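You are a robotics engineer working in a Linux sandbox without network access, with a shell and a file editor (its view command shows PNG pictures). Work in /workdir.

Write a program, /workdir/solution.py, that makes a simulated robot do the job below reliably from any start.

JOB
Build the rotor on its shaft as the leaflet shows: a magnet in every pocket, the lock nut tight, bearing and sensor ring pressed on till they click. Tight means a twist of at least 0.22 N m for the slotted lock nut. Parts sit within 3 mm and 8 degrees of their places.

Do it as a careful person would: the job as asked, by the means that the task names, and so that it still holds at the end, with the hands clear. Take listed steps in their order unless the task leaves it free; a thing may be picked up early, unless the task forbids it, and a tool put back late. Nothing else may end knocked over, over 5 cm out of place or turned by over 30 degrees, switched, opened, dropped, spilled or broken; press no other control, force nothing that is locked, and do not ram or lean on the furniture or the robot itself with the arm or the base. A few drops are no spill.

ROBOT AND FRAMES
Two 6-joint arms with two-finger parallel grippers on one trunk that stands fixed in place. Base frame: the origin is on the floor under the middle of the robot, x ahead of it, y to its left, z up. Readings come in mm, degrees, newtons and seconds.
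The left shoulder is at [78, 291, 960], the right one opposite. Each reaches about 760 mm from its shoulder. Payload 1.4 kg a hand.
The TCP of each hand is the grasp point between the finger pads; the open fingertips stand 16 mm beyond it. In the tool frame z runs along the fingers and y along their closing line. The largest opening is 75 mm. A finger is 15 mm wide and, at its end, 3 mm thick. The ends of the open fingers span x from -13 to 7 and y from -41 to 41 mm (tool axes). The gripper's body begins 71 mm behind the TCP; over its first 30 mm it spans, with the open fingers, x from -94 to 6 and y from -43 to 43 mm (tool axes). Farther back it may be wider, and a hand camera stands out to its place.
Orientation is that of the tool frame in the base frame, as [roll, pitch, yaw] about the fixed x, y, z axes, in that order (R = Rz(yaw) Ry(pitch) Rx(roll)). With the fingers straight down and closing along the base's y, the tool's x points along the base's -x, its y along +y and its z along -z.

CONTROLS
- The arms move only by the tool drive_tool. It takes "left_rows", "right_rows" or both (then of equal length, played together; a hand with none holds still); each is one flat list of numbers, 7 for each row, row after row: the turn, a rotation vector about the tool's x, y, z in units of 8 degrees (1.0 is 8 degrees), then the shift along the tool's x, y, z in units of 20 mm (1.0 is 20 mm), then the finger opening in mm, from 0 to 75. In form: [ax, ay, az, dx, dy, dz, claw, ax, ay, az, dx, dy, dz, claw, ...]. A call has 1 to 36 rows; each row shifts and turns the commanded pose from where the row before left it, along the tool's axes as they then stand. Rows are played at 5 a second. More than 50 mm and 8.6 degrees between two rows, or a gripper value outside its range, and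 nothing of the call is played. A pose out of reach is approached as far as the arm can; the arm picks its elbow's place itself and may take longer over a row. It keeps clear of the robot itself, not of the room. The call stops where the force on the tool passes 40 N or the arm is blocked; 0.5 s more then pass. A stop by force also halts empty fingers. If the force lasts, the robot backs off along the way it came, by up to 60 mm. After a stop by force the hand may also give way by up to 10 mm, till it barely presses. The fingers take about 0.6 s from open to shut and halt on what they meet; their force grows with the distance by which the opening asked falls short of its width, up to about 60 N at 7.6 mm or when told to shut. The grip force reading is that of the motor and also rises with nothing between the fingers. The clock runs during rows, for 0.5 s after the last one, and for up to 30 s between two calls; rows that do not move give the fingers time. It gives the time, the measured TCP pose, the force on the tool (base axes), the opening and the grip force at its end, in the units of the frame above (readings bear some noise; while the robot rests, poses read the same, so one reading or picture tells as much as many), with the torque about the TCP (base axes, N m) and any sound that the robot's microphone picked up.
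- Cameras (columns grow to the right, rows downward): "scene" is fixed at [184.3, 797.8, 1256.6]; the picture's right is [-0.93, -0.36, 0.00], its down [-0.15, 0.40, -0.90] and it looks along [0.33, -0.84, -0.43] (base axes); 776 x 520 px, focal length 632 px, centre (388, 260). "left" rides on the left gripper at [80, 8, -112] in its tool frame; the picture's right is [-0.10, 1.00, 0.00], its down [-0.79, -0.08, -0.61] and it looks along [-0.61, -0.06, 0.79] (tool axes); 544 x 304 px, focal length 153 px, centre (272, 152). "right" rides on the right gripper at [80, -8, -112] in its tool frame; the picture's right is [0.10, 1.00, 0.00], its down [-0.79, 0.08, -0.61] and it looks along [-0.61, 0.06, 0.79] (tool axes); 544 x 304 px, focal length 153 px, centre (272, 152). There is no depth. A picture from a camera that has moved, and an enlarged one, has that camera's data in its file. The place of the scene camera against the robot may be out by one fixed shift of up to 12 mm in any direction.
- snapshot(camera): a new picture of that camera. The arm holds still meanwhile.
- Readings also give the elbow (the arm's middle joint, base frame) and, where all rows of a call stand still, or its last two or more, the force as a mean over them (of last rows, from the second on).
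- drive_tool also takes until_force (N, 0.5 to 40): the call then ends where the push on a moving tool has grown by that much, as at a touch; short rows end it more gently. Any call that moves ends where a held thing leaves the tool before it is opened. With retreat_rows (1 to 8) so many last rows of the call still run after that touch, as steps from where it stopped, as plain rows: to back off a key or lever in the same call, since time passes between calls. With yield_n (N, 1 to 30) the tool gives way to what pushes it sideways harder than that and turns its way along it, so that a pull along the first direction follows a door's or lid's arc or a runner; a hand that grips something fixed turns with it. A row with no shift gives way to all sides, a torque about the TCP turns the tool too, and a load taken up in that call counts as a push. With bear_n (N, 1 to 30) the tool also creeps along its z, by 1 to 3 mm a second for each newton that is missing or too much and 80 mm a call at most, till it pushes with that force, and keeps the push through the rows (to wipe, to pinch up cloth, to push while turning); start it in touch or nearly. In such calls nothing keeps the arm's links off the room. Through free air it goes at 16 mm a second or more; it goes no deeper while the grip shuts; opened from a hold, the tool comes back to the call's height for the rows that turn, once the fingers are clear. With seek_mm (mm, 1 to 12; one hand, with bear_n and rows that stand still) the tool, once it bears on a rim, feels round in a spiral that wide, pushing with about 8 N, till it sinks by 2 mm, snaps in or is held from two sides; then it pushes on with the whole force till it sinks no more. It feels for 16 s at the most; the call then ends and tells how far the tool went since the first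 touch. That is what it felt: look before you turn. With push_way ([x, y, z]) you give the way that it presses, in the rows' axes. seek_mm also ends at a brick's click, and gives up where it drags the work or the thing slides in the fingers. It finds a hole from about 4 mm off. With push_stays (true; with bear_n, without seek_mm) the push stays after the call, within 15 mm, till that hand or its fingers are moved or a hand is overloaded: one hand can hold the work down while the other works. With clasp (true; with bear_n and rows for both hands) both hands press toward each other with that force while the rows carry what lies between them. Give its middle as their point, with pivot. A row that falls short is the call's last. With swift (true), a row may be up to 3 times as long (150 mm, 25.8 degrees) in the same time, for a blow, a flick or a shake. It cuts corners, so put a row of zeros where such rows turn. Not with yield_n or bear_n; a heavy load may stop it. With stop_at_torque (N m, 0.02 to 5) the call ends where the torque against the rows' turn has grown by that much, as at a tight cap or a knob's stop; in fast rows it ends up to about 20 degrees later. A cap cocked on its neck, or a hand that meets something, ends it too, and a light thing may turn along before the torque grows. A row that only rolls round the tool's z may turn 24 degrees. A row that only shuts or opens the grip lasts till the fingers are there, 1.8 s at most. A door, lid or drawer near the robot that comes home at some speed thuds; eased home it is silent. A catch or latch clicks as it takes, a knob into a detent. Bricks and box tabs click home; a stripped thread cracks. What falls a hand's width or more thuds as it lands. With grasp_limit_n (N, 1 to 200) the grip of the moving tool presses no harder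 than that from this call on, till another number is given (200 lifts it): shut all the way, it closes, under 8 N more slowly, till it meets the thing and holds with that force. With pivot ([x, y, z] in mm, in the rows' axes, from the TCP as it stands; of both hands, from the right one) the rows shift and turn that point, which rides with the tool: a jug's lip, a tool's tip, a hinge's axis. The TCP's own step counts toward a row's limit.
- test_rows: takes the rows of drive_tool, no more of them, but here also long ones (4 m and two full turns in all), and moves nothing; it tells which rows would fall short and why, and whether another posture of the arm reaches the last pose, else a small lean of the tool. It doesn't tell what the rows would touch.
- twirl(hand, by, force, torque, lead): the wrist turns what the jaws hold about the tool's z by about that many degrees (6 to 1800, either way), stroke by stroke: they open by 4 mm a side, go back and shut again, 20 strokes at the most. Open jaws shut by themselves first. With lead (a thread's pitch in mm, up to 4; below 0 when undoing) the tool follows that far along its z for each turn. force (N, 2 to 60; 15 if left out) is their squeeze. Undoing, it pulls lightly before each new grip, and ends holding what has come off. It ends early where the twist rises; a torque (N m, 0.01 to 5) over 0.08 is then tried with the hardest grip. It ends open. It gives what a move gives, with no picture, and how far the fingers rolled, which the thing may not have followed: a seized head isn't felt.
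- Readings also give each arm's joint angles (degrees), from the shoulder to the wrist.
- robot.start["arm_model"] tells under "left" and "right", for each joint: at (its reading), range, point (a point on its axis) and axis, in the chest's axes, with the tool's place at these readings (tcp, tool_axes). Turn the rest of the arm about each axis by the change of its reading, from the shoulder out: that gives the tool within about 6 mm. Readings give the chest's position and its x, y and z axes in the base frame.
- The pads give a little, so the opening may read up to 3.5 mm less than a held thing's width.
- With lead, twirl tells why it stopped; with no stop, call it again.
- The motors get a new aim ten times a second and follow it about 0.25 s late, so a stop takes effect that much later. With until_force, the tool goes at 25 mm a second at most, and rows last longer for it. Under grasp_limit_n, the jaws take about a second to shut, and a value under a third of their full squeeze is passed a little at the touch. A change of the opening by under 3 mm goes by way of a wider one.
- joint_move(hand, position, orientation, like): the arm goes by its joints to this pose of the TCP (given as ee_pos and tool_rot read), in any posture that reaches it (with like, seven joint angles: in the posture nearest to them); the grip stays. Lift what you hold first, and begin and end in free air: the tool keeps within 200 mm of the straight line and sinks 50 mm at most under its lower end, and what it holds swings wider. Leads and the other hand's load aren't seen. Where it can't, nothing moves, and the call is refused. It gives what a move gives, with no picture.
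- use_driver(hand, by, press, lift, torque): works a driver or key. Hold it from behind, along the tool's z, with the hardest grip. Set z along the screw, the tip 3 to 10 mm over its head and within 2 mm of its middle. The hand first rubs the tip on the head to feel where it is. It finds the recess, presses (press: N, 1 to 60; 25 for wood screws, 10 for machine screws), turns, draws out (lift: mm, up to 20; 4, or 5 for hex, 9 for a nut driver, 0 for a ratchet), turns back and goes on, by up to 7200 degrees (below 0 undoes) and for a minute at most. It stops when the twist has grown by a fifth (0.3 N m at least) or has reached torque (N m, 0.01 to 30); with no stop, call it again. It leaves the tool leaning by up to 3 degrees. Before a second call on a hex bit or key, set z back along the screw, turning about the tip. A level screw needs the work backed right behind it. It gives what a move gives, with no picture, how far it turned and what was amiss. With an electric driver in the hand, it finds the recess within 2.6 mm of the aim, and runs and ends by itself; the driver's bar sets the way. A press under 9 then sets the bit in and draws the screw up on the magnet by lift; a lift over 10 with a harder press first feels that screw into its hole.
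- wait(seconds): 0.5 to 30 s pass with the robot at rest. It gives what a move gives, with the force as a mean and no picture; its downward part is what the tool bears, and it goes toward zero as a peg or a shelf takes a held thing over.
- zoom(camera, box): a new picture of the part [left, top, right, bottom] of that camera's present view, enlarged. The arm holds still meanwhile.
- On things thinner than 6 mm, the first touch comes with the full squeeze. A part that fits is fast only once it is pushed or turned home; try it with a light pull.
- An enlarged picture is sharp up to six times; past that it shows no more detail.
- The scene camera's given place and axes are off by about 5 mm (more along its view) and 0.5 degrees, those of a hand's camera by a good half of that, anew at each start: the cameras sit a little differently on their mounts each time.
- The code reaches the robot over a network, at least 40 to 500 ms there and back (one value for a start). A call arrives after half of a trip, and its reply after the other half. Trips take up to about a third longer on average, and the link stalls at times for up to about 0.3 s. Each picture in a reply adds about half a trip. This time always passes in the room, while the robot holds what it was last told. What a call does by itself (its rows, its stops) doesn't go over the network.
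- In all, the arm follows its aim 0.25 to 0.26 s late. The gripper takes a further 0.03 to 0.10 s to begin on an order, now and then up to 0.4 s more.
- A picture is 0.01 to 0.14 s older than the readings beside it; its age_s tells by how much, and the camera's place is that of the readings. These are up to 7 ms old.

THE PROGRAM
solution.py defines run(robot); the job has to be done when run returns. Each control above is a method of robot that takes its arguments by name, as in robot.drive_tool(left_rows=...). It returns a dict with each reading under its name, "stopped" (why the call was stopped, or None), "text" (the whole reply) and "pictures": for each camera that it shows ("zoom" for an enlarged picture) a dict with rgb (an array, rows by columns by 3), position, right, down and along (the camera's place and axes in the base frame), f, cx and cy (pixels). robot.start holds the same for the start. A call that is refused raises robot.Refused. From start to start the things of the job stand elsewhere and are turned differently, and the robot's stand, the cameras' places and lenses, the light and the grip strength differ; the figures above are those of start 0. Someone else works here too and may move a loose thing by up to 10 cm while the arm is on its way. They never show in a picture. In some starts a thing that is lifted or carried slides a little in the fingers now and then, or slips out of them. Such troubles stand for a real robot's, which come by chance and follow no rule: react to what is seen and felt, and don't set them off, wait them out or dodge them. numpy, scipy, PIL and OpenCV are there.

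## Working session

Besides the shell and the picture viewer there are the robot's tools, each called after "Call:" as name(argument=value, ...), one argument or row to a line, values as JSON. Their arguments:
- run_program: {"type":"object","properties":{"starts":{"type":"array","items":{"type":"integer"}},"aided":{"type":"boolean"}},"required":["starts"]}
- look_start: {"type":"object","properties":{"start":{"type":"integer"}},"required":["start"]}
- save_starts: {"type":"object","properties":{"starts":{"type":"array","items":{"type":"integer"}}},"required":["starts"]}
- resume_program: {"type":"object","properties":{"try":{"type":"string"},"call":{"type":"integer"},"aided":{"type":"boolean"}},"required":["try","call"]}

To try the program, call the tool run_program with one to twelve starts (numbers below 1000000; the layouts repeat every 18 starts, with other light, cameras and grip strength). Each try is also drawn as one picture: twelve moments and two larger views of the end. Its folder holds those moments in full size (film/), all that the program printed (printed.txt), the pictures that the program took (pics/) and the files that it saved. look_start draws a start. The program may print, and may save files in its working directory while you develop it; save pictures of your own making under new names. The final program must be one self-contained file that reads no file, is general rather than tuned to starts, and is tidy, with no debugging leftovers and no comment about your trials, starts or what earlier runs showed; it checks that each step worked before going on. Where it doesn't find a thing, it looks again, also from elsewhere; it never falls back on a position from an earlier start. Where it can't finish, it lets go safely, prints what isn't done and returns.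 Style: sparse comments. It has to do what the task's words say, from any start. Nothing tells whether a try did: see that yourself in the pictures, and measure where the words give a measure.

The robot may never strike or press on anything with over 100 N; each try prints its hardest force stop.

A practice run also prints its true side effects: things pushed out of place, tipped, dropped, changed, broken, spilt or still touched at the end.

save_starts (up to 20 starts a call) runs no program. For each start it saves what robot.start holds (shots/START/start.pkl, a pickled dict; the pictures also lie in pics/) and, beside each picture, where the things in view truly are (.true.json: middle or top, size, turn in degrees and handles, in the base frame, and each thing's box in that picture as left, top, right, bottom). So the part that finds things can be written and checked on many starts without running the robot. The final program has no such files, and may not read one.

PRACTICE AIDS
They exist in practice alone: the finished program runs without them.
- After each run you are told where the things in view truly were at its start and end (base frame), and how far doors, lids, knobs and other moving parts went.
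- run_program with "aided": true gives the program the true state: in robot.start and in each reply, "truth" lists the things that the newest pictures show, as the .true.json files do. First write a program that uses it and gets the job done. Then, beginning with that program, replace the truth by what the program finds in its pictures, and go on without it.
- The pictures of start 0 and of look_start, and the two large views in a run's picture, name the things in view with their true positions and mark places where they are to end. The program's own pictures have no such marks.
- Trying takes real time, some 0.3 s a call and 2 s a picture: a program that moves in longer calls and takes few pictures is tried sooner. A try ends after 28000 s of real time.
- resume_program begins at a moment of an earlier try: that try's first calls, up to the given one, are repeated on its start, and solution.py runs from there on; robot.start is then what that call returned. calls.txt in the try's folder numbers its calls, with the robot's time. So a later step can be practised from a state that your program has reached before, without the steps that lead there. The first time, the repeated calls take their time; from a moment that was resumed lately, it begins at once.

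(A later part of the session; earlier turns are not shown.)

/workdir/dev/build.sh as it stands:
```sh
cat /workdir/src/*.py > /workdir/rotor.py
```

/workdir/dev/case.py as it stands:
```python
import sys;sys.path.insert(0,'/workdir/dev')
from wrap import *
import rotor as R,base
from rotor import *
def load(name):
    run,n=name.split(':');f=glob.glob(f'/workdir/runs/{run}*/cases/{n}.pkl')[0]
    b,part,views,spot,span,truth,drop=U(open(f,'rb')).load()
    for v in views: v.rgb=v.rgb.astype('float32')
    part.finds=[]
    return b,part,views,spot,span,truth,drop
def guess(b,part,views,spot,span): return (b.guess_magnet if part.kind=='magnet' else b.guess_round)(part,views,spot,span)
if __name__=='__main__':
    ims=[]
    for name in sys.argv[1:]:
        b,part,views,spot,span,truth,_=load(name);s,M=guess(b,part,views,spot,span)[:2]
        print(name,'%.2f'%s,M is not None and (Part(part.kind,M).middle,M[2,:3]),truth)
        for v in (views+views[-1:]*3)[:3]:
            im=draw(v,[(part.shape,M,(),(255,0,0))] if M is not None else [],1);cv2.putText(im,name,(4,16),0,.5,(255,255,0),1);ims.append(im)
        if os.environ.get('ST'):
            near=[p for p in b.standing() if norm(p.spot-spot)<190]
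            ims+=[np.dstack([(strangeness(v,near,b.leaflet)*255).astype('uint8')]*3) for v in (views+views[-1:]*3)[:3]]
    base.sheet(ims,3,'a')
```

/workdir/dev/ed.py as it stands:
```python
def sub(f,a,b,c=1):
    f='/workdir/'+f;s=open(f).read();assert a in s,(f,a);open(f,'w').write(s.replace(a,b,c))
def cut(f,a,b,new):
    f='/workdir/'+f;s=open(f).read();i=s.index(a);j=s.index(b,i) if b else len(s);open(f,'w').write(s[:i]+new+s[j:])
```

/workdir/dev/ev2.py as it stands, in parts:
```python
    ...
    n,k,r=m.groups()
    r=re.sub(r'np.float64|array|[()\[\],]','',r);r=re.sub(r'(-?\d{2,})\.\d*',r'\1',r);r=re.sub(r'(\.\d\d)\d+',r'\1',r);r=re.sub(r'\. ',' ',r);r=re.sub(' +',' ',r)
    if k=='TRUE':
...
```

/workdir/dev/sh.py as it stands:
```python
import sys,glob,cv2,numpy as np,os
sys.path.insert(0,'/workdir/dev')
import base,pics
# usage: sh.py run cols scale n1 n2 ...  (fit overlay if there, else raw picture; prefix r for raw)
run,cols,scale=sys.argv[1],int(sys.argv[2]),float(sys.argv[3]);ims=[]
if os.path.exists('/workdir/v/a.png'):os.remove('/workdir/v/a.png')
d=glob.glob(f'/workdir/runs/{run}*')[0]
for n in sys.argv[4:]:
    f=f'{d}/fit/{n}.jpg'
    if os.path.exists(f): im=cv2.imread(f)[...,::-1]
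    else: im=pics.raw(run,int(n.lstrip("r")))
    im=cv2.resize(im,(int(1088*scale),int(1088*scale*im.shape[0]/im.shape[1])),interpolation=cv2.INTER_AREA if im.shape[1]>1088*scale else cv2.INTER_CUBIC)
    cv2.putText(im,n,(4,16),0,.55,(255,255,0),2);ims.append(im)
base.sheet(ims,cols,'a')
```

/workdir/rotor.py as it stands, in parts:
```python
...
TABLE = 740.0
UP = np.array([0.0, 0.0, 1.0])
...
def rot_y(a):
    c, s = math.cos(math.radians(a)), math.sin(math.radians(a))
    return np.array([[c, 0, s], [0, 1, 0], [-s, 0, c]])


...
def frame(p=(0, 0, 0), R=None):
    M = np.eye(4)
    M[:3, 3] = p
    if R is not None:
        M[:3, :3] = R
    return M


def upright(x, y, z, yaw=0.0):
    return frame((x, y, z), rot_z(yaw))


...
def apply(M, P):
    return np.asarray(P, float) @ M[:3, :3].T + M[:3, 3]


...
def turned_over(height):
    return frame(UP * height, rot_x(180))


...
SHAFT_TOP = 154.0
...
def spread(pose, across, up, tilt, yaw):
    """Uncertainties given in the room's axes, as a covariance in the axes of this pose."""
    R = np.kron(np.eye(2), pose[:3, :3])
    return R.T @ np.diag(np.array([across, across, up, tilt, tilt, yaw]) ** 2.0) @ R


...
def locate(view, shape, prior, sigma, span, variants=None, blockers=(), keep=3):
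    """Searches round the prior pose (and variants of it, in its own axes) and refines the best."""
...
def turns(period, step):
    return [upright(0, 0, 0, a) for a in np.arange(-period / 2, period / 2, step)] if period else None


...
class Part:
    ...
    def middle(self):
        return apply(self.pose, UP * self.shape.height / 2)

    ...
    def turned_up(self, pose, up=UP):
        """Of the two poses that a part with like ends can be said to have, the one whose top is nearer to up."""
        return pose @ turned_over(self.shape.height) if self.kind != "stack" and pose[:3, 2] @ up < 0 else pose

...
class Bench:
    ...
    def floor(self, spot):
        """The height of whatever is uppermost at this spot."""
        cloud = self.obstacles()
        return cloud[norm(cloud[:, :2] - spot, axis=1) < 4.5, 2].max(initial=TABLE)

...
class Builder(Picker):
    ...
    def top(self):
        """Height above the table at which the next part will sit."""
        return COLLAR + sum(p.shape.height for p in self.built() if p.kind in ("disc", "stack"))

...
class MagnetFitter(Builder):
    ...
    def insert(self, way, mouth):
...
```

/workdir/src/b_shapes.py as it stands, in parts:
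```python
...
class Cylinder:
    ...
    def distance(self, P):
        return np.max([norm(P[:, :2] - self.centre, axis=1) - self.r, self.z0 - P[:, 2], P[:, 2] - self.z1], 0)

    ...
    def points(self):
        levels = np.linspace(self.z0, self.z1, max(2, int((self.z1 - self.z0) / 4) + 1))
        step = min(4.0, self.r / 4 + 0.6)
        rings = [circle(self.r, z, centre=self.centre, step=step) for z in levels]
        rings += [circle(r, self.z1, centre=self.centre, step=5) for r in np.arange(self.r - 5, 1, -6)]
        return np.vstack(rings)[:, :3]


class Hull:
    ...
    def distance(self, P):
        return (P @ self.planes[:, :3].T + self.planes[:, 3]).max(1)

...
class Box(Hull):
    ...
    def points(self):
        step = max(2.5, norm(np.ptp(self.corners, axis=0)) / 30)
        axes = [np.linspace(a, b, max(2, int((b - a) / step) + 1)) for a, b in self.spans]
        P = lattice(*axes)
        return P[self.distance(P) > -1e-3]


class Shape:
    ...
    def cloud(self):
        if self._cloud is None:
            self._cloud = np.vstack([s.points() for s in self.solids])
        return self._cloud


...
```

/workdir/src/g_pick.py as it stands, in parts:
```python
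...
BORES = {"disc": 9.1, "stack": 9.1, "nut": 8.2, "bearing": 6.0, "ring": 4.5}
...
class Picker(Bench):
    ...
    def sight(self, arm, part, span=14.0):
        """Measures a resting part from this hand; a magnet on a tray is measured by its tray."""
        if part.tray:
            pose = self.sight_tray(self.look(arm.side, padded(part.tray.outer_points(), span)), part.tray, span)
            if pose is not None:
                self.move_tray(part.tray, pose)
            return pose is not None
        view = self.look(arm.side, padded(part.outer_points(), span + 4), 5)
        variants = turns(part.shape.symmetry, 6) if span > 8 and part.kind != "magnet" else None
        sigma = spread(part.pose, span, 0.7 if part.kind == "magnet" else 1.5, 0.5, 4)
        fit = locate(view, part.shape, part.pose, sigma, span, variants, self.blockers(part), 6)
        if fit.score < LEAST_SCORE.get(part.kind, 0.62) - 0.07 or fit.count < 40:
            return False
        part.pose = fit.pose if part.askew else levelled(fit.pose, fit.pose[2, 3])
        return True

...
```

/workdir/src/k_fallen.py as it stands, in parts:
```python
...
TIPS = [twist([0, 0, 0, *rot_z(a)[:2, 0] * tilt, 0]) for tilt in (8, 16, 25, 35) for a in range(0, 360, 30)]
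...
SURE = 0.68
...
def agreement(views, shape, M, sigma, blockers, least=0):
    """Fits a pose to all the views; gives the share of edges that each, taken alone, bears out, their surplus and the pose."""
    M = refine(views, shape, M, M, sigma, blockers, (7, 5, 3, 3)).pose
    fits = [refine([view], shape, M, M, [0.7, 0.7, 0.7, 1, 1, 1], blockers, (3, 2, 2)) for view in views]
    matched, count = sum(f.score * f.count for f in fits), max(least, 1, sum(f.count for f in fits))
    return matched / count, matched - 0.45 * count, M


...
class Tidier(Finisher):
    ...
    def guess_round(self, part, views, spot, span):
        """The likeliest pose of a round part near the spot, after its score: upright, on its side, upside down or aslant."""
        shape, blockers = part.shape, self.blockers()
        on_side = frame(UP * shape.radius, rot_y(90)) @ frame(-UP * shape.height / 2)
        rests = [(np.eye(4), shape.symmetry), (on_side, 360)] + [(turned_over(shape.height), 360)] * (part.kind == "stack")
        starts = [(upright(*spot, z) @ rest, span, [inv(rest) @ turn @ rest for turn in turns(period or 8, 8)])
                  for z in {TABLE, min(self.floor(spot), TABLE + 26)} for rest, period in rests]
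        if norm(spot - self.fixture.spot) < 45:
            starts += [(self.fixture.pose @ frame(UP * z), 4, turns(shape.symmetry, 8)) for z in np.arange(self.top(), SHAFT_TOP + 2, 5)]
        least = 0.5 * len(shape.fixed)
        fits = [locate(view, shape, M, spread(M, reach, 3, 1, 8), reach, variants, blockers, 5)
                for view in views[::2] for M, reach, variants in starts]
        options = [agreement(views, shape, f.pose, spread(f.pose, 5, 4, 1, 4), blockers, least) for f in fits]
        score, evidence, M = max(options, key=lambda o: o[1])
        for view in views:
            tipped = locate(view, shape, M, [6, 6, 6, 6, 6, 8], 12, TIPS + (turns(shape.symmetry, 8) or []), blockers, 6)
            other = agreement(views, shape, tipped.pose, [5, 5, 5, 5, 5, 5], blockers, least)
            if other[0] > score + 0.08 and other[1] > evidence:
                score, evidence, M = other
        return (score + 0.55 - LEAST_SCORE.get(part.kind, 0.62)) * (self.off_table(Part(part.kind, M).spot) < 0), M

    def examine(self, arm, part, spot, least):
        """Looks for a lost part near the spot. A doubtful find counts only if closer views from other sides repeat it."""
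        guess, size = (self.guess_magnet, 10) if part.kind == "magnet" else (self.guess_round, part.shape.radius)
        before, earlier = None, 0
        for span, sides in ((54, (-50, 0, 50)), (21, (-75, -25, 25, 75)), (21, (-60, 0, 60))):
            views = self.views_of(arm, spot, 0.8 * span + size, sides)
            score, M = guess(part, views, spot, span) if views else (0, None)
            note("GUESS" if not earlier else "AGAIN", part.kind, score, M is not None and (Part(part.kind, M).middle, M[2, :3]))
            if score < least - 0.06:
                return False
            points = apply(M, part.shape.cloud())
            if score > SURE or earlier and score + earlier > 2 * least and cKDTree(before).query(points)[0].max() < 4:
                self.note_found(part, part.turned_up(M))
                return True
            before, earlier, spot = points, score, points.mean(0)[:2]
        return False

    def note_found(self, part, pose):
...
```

View /workdir/v/a.png

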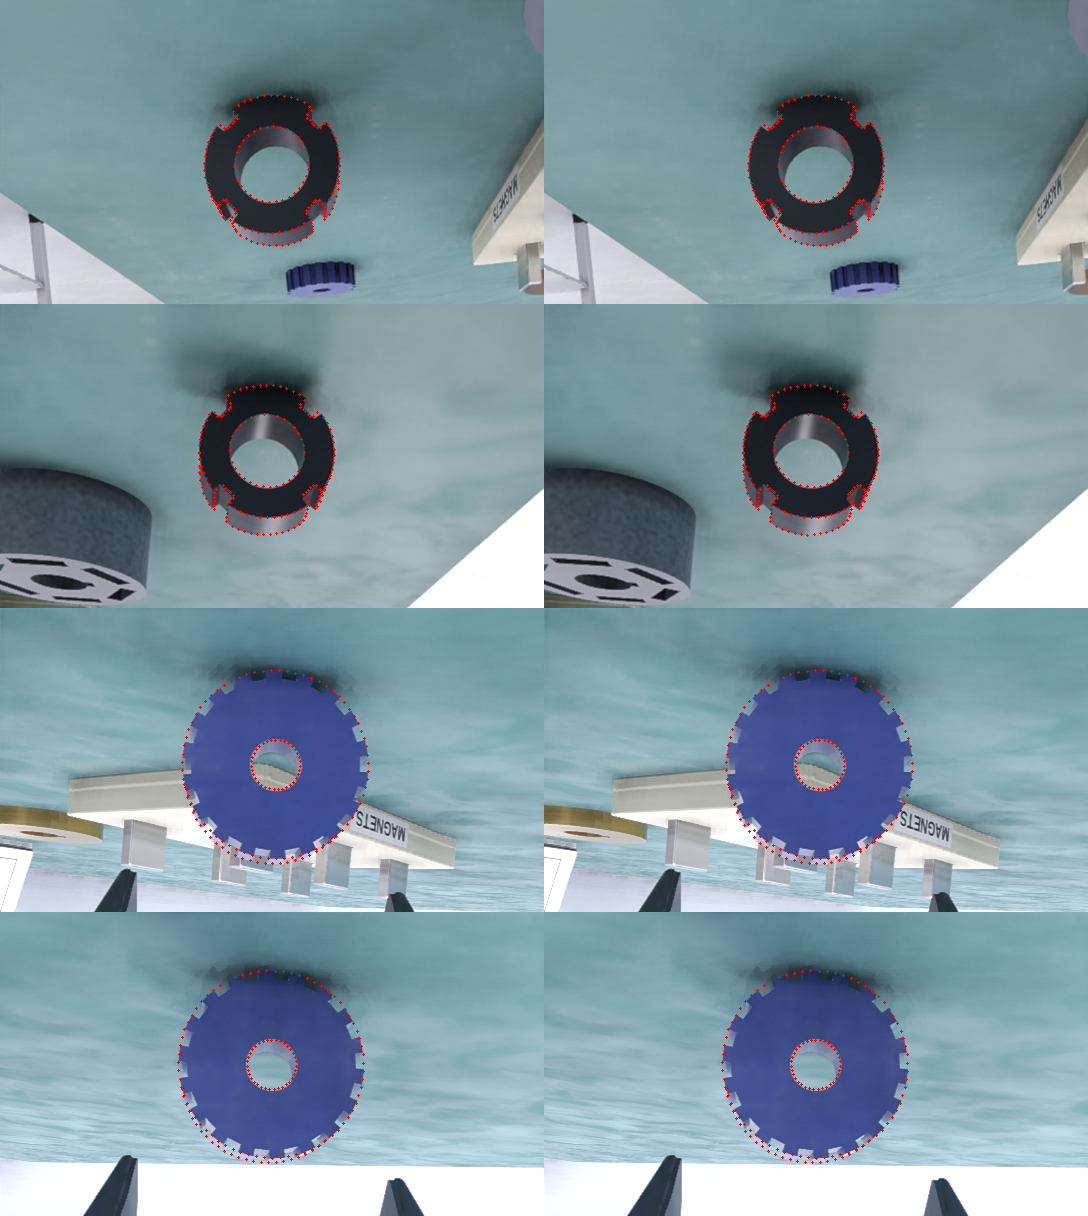

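```bash
cd /workdir; python3 - <<'E'
import sys;sys.path.insert(0,'dev')
from ed import *
sub('src/g_pick.py','''        if fit.score < LEAST_SCORE.get(part.kind, 0.62) - 0.07 or fit.count < 40:
''','''        if fit.score < LEAST_SCORE.get(part.kind, 0.62) - (0.2 if part.askew and part.kind in BORES else 0.07) or fit.count < 40:
''')
sub('src/k_fallen.py','''            points = apply(M, part.shape.cloud())
            if score > SURE or earlier and score + earlier > 2 * least and cKDTree(before).query(points)[0].max() < 4:
                self.note_found(part, part.turned_up(M))
                return True
            before, earlier, spot = points, score, points.mean(0)[:2]
''','''            shift = part.shape.solids[0].distance(apply(inv(before) @ M, part.shape.cloud())).max()
            if score > SURE or shift < 3.5 and score + earlier > 2 * least:
                self.note_found(part, part.turned_up(M))
                return True
            before, earlier, spot = M, score, Part(part.kind, M).spot
''')
sub('src/k_fallen.py','before, earlier = None, 0','before, earlier = np.eye(4), 0')
E
sed -n 36,95p src/b_shapes.py; sed -n 151,159p src/b_shapes.py; f(){ grep -E "STEP|INJECT|TROUBLE|GUESS|AGAIN|FOUND|HOLD|ASIDE|CHECK |HOPELESS|NOT DROP|TRUE \(" runs/050_start$1/log.txt | sed 's/array//g; s/np.float64//g; s/\(\.[0-9][0-9]\)[0-9]*/\1/g' | cut -c1-110; }; f 139 | grep -v "min() iter"| head -80
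```

```text
class Cylinder:
    def __init__(self, r, z0, z1, centre=(0, 0)):
        self.r, self.z0, self.z1, self.centre = r, z0, z1, np.array(centre, float)

    def sides(self, eye, step=2.5):
        d = eye[:2] - self.centre
        if norm(d) <= self.r + 1:
            return np.zeros((0, 7))
        a, b = math.atan2(d[1], d[0]), math.acos(self.r / norm(d))
        spots = [self.centre + self.r * np.array([math.cos(a + s * b), math.sin(a + s * b)]) for s in (1, -1)]
        return np.vstack([line((*p, self.z0), (*p, self.z1), step=step) for p in spots])

    def distance(self, P):
        return np.max([norm(P[:, :2] - self.centre, axis=1) - self.r, self.z0 - P[:, 2], P[:, 2] - self.z1], 0)

    def hides(self, eye, P, grow):
        d, o = P - eye, eye[:2] - self.centre
        a, b = (d[:, :2] ** 2).sum(1) + 1e-9, d[:, :2] @ o
        disc = b * b - a * (o @ o - (self.r + grow) ** 2)
        root = np.sqrt(np.maximum(disc, 0))
        dz = np.where(abs(d[:, 2]) < 1e-9, 1e-9, d[:, 2])
        t0, t1 = (self.z0 - grow - eye[2]) / dz, (self.z1 + grow - eye[2]) / dz
        enter = np.maximum((-b - root) / a, np.minimum(t0, t1))
        leave = np.minimum((-b + root) / a, np.maximum(t0, t1))
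        return (disc > 0) & (np.maximum(enter, 0) < np.minimum(leave, 1))

    def points(self):
        levels = np.linspace(self.z0, self.z1, max(2, int((self.z1 - self.z0) / 4) + 1))
        step = min(4.0, self.r / 4 + 0.6)
        rings = [circle(self.r, z, centre=self.centre, step=step) for z in levels]
        rings += [circle(r, self.z1, centre=self.centre, step=5) for r in np.arange(self.r - 5, 1, -6)]
        return np.vstack(rings)[:, :3]


class Hull:
    def __init__(self, corners):
        self.corners = np.array(corners, float)
        self.planes = np.unique(ConvexHull(self.corners).equations.round(5), axis=0)

    def distance(self, P):
        return (P @ self.planes[:, :3].T + self.planes[:, 3]).max(1)

    def hides(self, eye, P, grow):
        start = self.planes[:, :3] @ eye + self.planes[:, 3] - grow
        rate = (P - eye) @ self.planes[:, :3].T
        rate[abs(rate) < 1e-9] = 1e-9
        t = -start / rate
        return np.where(rate < 0, t, 0).max(1).clip(0) < np.where(rate > 0, t, 1).min(1).clip(max=1)


class Box(Hull):
    def __init__(self, xs, ys, zs):
        super().__init__(lattice(xs, ys, zs))
        self.spans = xs, ys, zs

    def points(self):
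        step = max(2.5, norm(np.ptp(self.corners, axis=0)) / 30)
        axes = [np.linspace(a, b, max(2, int((b - a) / step) + 1)) for a, b in self.spans]
        P = lattice(*axes)
        return P[self.distance(P) > -1e-3]
def make_magnet():
    x, y, z = MAGNET_SIZE / [2, 2, 1]
    corners = rectangle(-x, x, -y, y)
    edges = [outline(corners, h, 0, 0.9, 1.0) for h in (0, z)] + [line((*c, 0), (*c, z), 0, 1.0, 1.0) for c in corners]
    shape = Shape(edges, [Box((-x, x), (-y, y), (0, z))], symmetry=180)
    shape.height = z
    return shape


[71] STEP drop nut 90 | real 153
[74] TROUBLE a nut is not where it was
[85] GUESS nut 0.47 (([ 437.91, -210.27,  750.67]), ([-0.78,  0.08, -0.63]))
[97] AGAIN nut 0.16 (([ 442.83, -218.  ,  748.62]), ([-1.  , -0.  ,  0.06]))
[106] GUESS nut 0.72 (([ 308.57, -285.11,  745.28]), ([ 0.  , -0.01,  1.  ]))
[106] FOUND nut [ 308.57 -285.15  745.28] [ 0.   -0.01  1.  ]
[107] CHECK nut [ 309. -285.  745.] None 86s
[107] STEP drop stack 90 | real 251
[120] INJECT stack [ 396. -337.  812.] tilt 89
[122] TROUBLE a stack slipped out of the right hand
[132] TRUE ([390.0, -348.0, 769.0], 90, [736.0, 802.0]) spot [ 395. -346.]
[132] GUESS stack 0.75 (([ 389.5 , -348.79,  769.11]), ([-0.14, -0.99,  0.01]))
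[132] FOUND stack [ 389.5  -348.79  769.11] [-0.14 -0.99  0.01]
[132] HOLD 1.61 right (60, Grip(width=58.0, opening=72.0, height=(-3.34), setback=(12.99), squeeze=60, weight=
[144] ASIDE 0.85 [ 390. -345.  740.    0.    0.  -60.] False -29.49
[153] CHECK stack [ 386. -343.  753.] ([388.0, -344.0, 753.0], 0, [740.0, 766.0]) 83s
[153] STEP drop bearing 90 | real 388
[167] INJECT bearing [403. 111. 813.] tilt 90
[169] TROUBLE a bearing slipped out of the left hand
[179] GUESS bearing 0.62 (([400.61, 107.59, 756.11]), ([-1.  , -0.  , -0.01]))
[191] AGAIN bearing 0.58 (([400.26, 107.71, 756.37]), ([-1.  ,  0.  ,  0.01]))
[200] AGAIN bearing 0.59 (([401.06, 107.65, 757.24]), ([-1.  , -0.  , -0.01]))
[200] FOUND bearing [401.06 107.65 757.24] [-1.    0.    0.01]
[200] HOLD 1.09 right (55, Grip(width=32.0, opening=46.0, height=(-3.52), setback=(4.99), squeeze=60, weight=0
[213] ASIDE 1.80 [ 405. -105.  740.    0.    0.  105.] False -34.87
[222] CHECK bearing [ 406. -105.  745.] None 117s
[222] STEP drop ring 150 | real 556
[236] ASIDE 0.00 [ 345. -150.  740.    0.    0.   30.] False 40.49
[245] CHECK ring [ 343. -150.  745.] None 30s
[245] STEP drop stack 160 | real 613
[257] ASIDE 0.00 [390.   0. 740.   0.   0.  45.] False 40.22
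[266] CHECK stack [391.   0. 753.] ([390.0, -3.0, 753.0], 0, [740.0, 766.0]) 32s
[266] STEP drop nut 160 | real 668
[283] ASIDE 9.37e-05 [405. 105. 740.   0.   0. -30.] False 39.38
[292] CHECK nut [405. 106. 746.] None 31s
[292] STEP drop disc 100 | real 730
[304] INJECT disc [389. 283. 812.] tilt 99
[306] TROUBLE a disc slipped out of the left hand
[316] TRUE ([382.0, 322.0, 744.0], 180, [740.0, 748.0]) spot [391. 286.]
[316] GUESS disc 0.87 (([380.22, 322.07, 744.69]), ([-0.01, -0.01,  1.  ]))
[316] FOUND disc [380.24 322.11 744.69] [-0.01 -0.01  1.  ]
[317] CHECK disc [380. 322. 745.] ([382.0, 322.0, 744.0], 180, [740.0, 748.0]) 28s
[317] STEP drop ring 90 | real 802
[332] TROUBLE the left arm was stopped
[334] ASIDE 0.00 [345. 150. 740.   0.   0. -30.] False 39.54
[343] CHECK ring [347. 149. 745.] None 37s
[343] STEP drop stack 160 | real 887
[357] ASIDE 0.00 [390.   0. 740.   0.   0.  45.] False 40.29
[366] CHECK stack [389.   1. 753.] ([387.0, -2.0, 753.0], 0, [740.0, 766.0]) 30s
[366] STEP drop nut 90 | real 946
[378] INJECT nut [ 374. -279.  812.] tilt 90
[380] TROUBLE a nut slipped out of the right hand
[390] GUESS nut 0.68 (([ 370.3 , -283.86,  755.07]), ([-0.84, -0.54,  0.01]))
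[390] FOUND nut [ 370.3  -283.86  755.07] [-0.84 -0.54  0.01]
[390] HOLD 2.02 right (55, Grip(width=30.0, opening=44.0, height=(-3.46), setback=(5.49), squeeze=60, weight=0
[395] TROUBLE a nut is not where it was
[406] GUESS nut 0.66 (([ 370.26, -283.5 ,  754.79]), ([-0.85, -0.53,  0.01]))
[418] AGAIN nut 0.66 (([ 370.12, -283.67,  754.87]), ([-0.85, -0.53,  0.01]))
[418] FOUND nut [ 370.12 -283.67  754.87] [-0.85 -0.53  0.01]
[418] HOLD 6.04 right (55, Grip(width=30.0, opening=44.0, height=(-3.46), setback=(5.49), squeeze=60, weight=0
[423] TROUBLE a nut is not where it was
[434] GUESS nut 0.68 (([ 370.57, -283.61,  754.44]), ([-0.84, -0.55,  0.01]))
[434] FOUND nut [ 370.57 -283.61  754.44] [-0.84 -0.55  0.01]
[434] HOLD 10.02 right (55, Grip(width=30.0, opening=44.0, height=(-3.45), setback=(5.49), squeeze=60, weight=
[444] ASIDE 1.21 [ 375. -285.  740.    0.    0.  -60.] False -36.89
[453] CHECK nut [ 373. -282.  746.] None 160s
[453] STEP drop stack 90 | real 1151
[466] INJECT stack [410. 215. 811.] tilt 89
[468] TROUBLE a stack slipped out of the left hand
[479] TRUE ([405.0, 227.0, 769.0], 90, [728.0, 810.0]) spot [403. 221.]
[479] GUESS stack 0.55 (([403.18, 226.81, 768.72]), ([-1.  , -0.01, -0.01]))
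[491] TRUE ([405.0, 227.0, 769.0], 90, [728.0, 810.0]) spot [404. 225.]
[491] AGAIN stack 0.47 (([403.35, 227.  , 768.43]), ([-1.  ,  0.01, -0.01]))
[491] FOUND stack [403.35 227.   768.43] [-1.    0.01 -0.01]
[491] HOLD 14.80 left (60, Grip(width=58.0, opening=72.0, height=(-3.58), setback=(-12.98), squeeze=60, weight
[501] ASIDE 50.33 [405. 225. 740.   0.   0. -45.] True 154.22
[509] HOLD 14.50 right (55, Grip(width=58.0, opening=72.0, height=(-16.5), setback=(-0.0), squeeze=60, weight=
[525] ASIDE 1.65 [ 345. -180.  740.    0.    0.  -45.] True -124.77
[533] HOLD 0.07 left (60, Grip(width=58.0, opening=72.0, height=(-3.5), setback=(13.00), squeeze=60, weight=3.
[538] TROUBLE a stack is not where it was
```

```bash
cd /workdir; f(){ grep -E "STEP|INJECT|TROUBLE|GUESS|AGAIN|FOUND|HOLD|ASIDE|CHECK |HOPELESS|NOT DROP|TRUE \(" runs/050_start$1/log.txt | sed 's/array//g; s/np.float64//g; s/\(\.[0-9][0-9]\)[0-9]*/\1/g' | cut -c1-110; }; f 139 | awk -F'[][]' '$2>533'; python3 dev/sh.py 050_start139 3 0.45 r538 $(grep -E "^ *(53[0-9]|54[0-9])" runs/050_start139/calls.txt | grep zoom | awk '{print "r"$1}' | tr -d ':.' | head -5)
```

```text
[538] TROUBLE a stack is not where it was
[551] TRUE ([343.0, -183.0, 769.0], 90, [728.0, 810.0]) spot [ 343. -179.]
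[551] GUESS stack 0.71 (([ 343.69, -181.05,  769.6 ]), ([ 0.77, -0.63,  0.  ]))
[551] FOUND stack [ 343.69 -181.05  769.6 ] [ 0.77 -0.63  0.  ]
[551] HOLD 15.07 left (50, Grip(width=58.0, opening=72.0, height=(-3.48), setback=(-12.99), squeeze=60, weight
[564] ASIDE 1.56 [390.   0. 740.  -0.  -0. -90.] True 138.87
[572] HOLD 0.78 right (60, Grip(width=58.0, opening=72.0, height=(-3.5), setback=(12.99), squeeze=60, weight=3
[585] ASIDE 0.42 [ 345. -180.  740.    0.    0.   60.] False -29.73
[594] CHECK stack [ 341. -184.  753.] ([341.0, -185.0, 753.0], 0, [740.0, 766.0]) 333s
```

View /workdir/v/a.png

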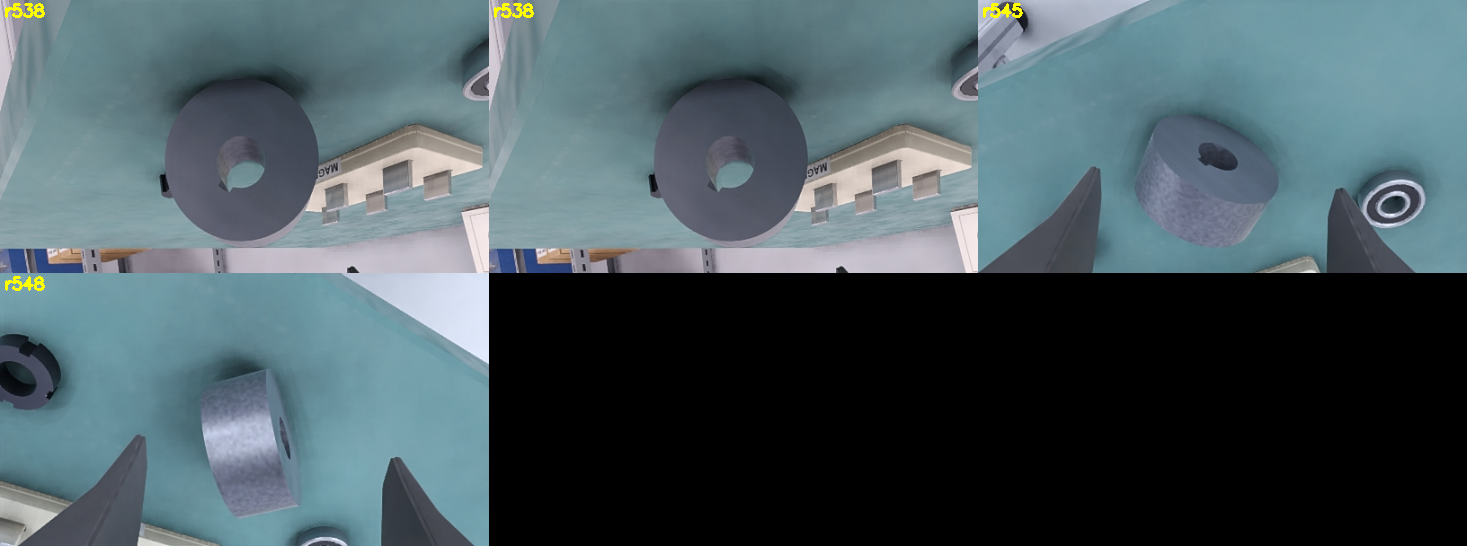

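```bash
cd /workdir; python3 - <<'E'
import sys;sys.path.insert(0,'dev')
from ed import *
cut('src/k_fallen.py','''        on_side = frame(UP''','''        return (score + 0.55''','''        ends = [np.eye(4)] + [turned_over(shape.height)] * (part.kind == "stack")
        on_side = frame(UP * shape.radius, rot_y(90)) @ frame(-UP * shape.height / 2)
        rests = [(end, shape.symmetry) for end in ends] + [(on_side, 360)]
        starts = [(upright(*spot, z) @ rest, span, [inv(rest) @ turn @ rest for turn in turns(period or 8, 8)])
                  for z in {TABLE, min(self.floor(spot), TABLE + 26)} for rest, period in rests]
        if norm(spot - self.fixture.spot) < 45:
            starts += [(self.fixture.pose @ frame(UP * z), 4, turns(shape.symmetry, 8)) for z in np.arange(self.top(), SHAFT_TOP + 2, 5)]
        least = 0.5 * len(shape.fixed)

        def likeliest(starts, views_used):
            fits = [locate(view, shape, M, spread(M, reach, 3, 1, 8), reach, variants, blockers, 5)
                    for view in views_used for M, reach, variants in starts]
            return max((agreement(views, shape, f.pose, spread(f.pose, 5, 4, 1, 4), blockers, least) for f in fits), key=lambda o: o[1])

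        _, _, M = likeliest(starts, views[::2])
        score, evidence, M = likeliest([(M @ end, 4, turns(shape.symmetry, 8)) for end in ends], views)
        for view in views:
            tipped = locate(view, shape, M, [6, 6, 6, 6, 6, 8], 12, TIPS, blockers, 6)
            other = agreement(views, shape, tipped.pose, [5, 5, 5, 5, 5, 5], blockers, least)
            if other[0] > score + 0.08 and other[1] > evidence:
                score, evidence, M = other
''')
E
sh dev/build.sh; cat dev/cases.py; cd dev; cat > t2.py <<'E'
from case import *
for run,ns in (('050_start139',(479,491,551,132,390,179,85,106)),('050_start135',(222,234,118,488,279)),('050_start136',(236,306,318,327,391,649,688)),('050_start133',(91,103,378))):
    for n in ns:
        b,part,views,spot,span,truth,_=load(f'{run}:{n}');t=time.time();s,M=guess(b,part,views,spot,span)
        print(run[-3:],n,part.kind,'%.2f'%s,Part(part.kind,M).middle.round(1),M[:3,2],truth and truth[:2],'%.0fs'%(time.time()-t))
E
OMP_NUM_THREADS=1 python3 t2.py
```

```text
from case import *
import multiprocessing as mp
def one(name):
    b,part,views,spot,span,truth,drop=load(name);t0=time.time()
    s,M=guess(b,part,views,spot,span)
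    near=truth and norm(np.array(truth[0][:2])-spot)<span+5
    d=norm(Part(part.kind,M).middle-truth[0]) if truth and M is not None else 99
    return (near,d<4,s),'%-18s %-6s %s %.2f d%4.1f %s %s | %s %.0fs'%(name,part.kind,'P' if near else 'n',s,min(d,99),M is not None and Part(part.kind,M).middle.round(),M is not None and M[2,:3].round(1),truth and truth[:2] if near else '',time.time()-t0)
if __name__=='__main__':
    cv2.setNumThreads(1)
    names=[f.split('/')[-3]+':'+f.split('/')[-1][:-4] for r in sys.argv[1:] for f in sorted(glob.glob(f'/workdir/runs/{r}*/cases/*.pkl'))]
    if os.environ.get('POS'): names=[n for n in names for c in [load(n)] if c[5] and norm(np.array(c[5][0][:2])-c[3])<c[4]+5]
    res=mp.Pool(2).map(one,names,1)
    for k,l in res:
        if k[0] and not(k[1] and k[2]>.6 and os.environ.get('BAD')) or k[2]>.36 and not k[0]: print(l)
    print(len(res),'cases',sum(bool(k[0]) for k,_ in res),'positive',sum(bool(k[0] and k[1]) for k,_ in res),'right')
139 479 stack 0.77 [403.2 226.8 768.6] [-0.46  0.89  0.01] ([405.0, 227.0, 769.0], 90) 10s
139 491 stack 0.76 [403.3 227.  768.5] [-0.46  0.89  0.01] ([405.0, 227.0, 769.0], 90) 13s
139 551 stack 0.72 [ 343.7 -181.   769.6] [ 0.71 -0.71  0.  ] ([343.0, -183.0, 769.0], 90) 11s
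139 132 stack 0.75 [ 389.5 -348.8  769.1] [-0.5  -0.86  0.01] ([390.0, -348.0, 769.0], 90) 12s
139 390 nut 0.68 [ 370.3 -283.9  755.1] [-0.51 -0.86  0.01] None 5s
139 179 bearing 0.63 [400.6 107.6 756.1] [ 0.5   0.86 -0.01] None 4s
139 85 nut 0.40 [ 430.2 -208.5  760. ] [-0.78 -0.07 -0.63] None 5s
139 106 nut 0.73 [ 308.6 -285.1  745.3] [0.   0.01 1.  ] None 2s
135 222 stack 0.62 [ 432.2 -364.9  769.9] [-0.27 -0.96  0.01] ([432.0, -365.0, 769.0], 90) 9s
135 234 stack 0.71 [ 431.9 -364.9  770.1] [-0.27 -0.96  0.01] ([432.0, -365.0, 769.0], 90) 12s
135 118 disc 0.85 [294.8  56.6 746.1] [-0.    0.01  1.  ] ([295.0, 58.0, 744.0], 180) 5s
135 488 nut 0.63 [ 313.3 -106.5  756.5] [ 0. -1. -0.] None 5s
135 279 bearing 0.68 [508.9 151.6 745.7] [-0.01 -0.01  1.  ] None 4s
136 236 stack 0.74 [436.  383.9 752.8] [ 0.01  0.04 -1.  ] ([437.0, 382.0, 753.0], 180) 6s
136 306 bearing 0.61 [ 401.3 -112.3  757.8] [ 0.7  -0.71 -0.  ] None 4s
136 318 bearing 0.46 [ 401.2 -111.9  757. ] [-0.7   0.72  0.01] None 3s
136 327 bearing 0.56 [ 401.3 -112.   757.5] [ 0.7  -0.72 -0.01] None 3s
136 391 bearing 0.52 [626.7 -26.3 766.6] [-0.31  0.95  0.01] None 3s
136 649 bearing 0.40 [547.7 -46.5 763.7] [ 0.98  0.2  -0.01] None 4s
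136 688 bearing 0.14 [ 470.5 -322.9  744.1] [-0.95 -0.32 -0.04] None 3s
133 91 bearing 0.59 [389.  118.8 757. ] [-0.51 -0.86 -0.  ] None 2s
133 103 bearing 0.57 [389.3 118.6 756.6] [ 0.5   0.86 -0.01] None 6s
133 378 ring 0.73 [385.4  25.5 757.6] [0.82 0.57 0.  ] None 4s
```

```bash
cd /workdir; cp dev/full.py solution.py
```

```text
(no output)
```

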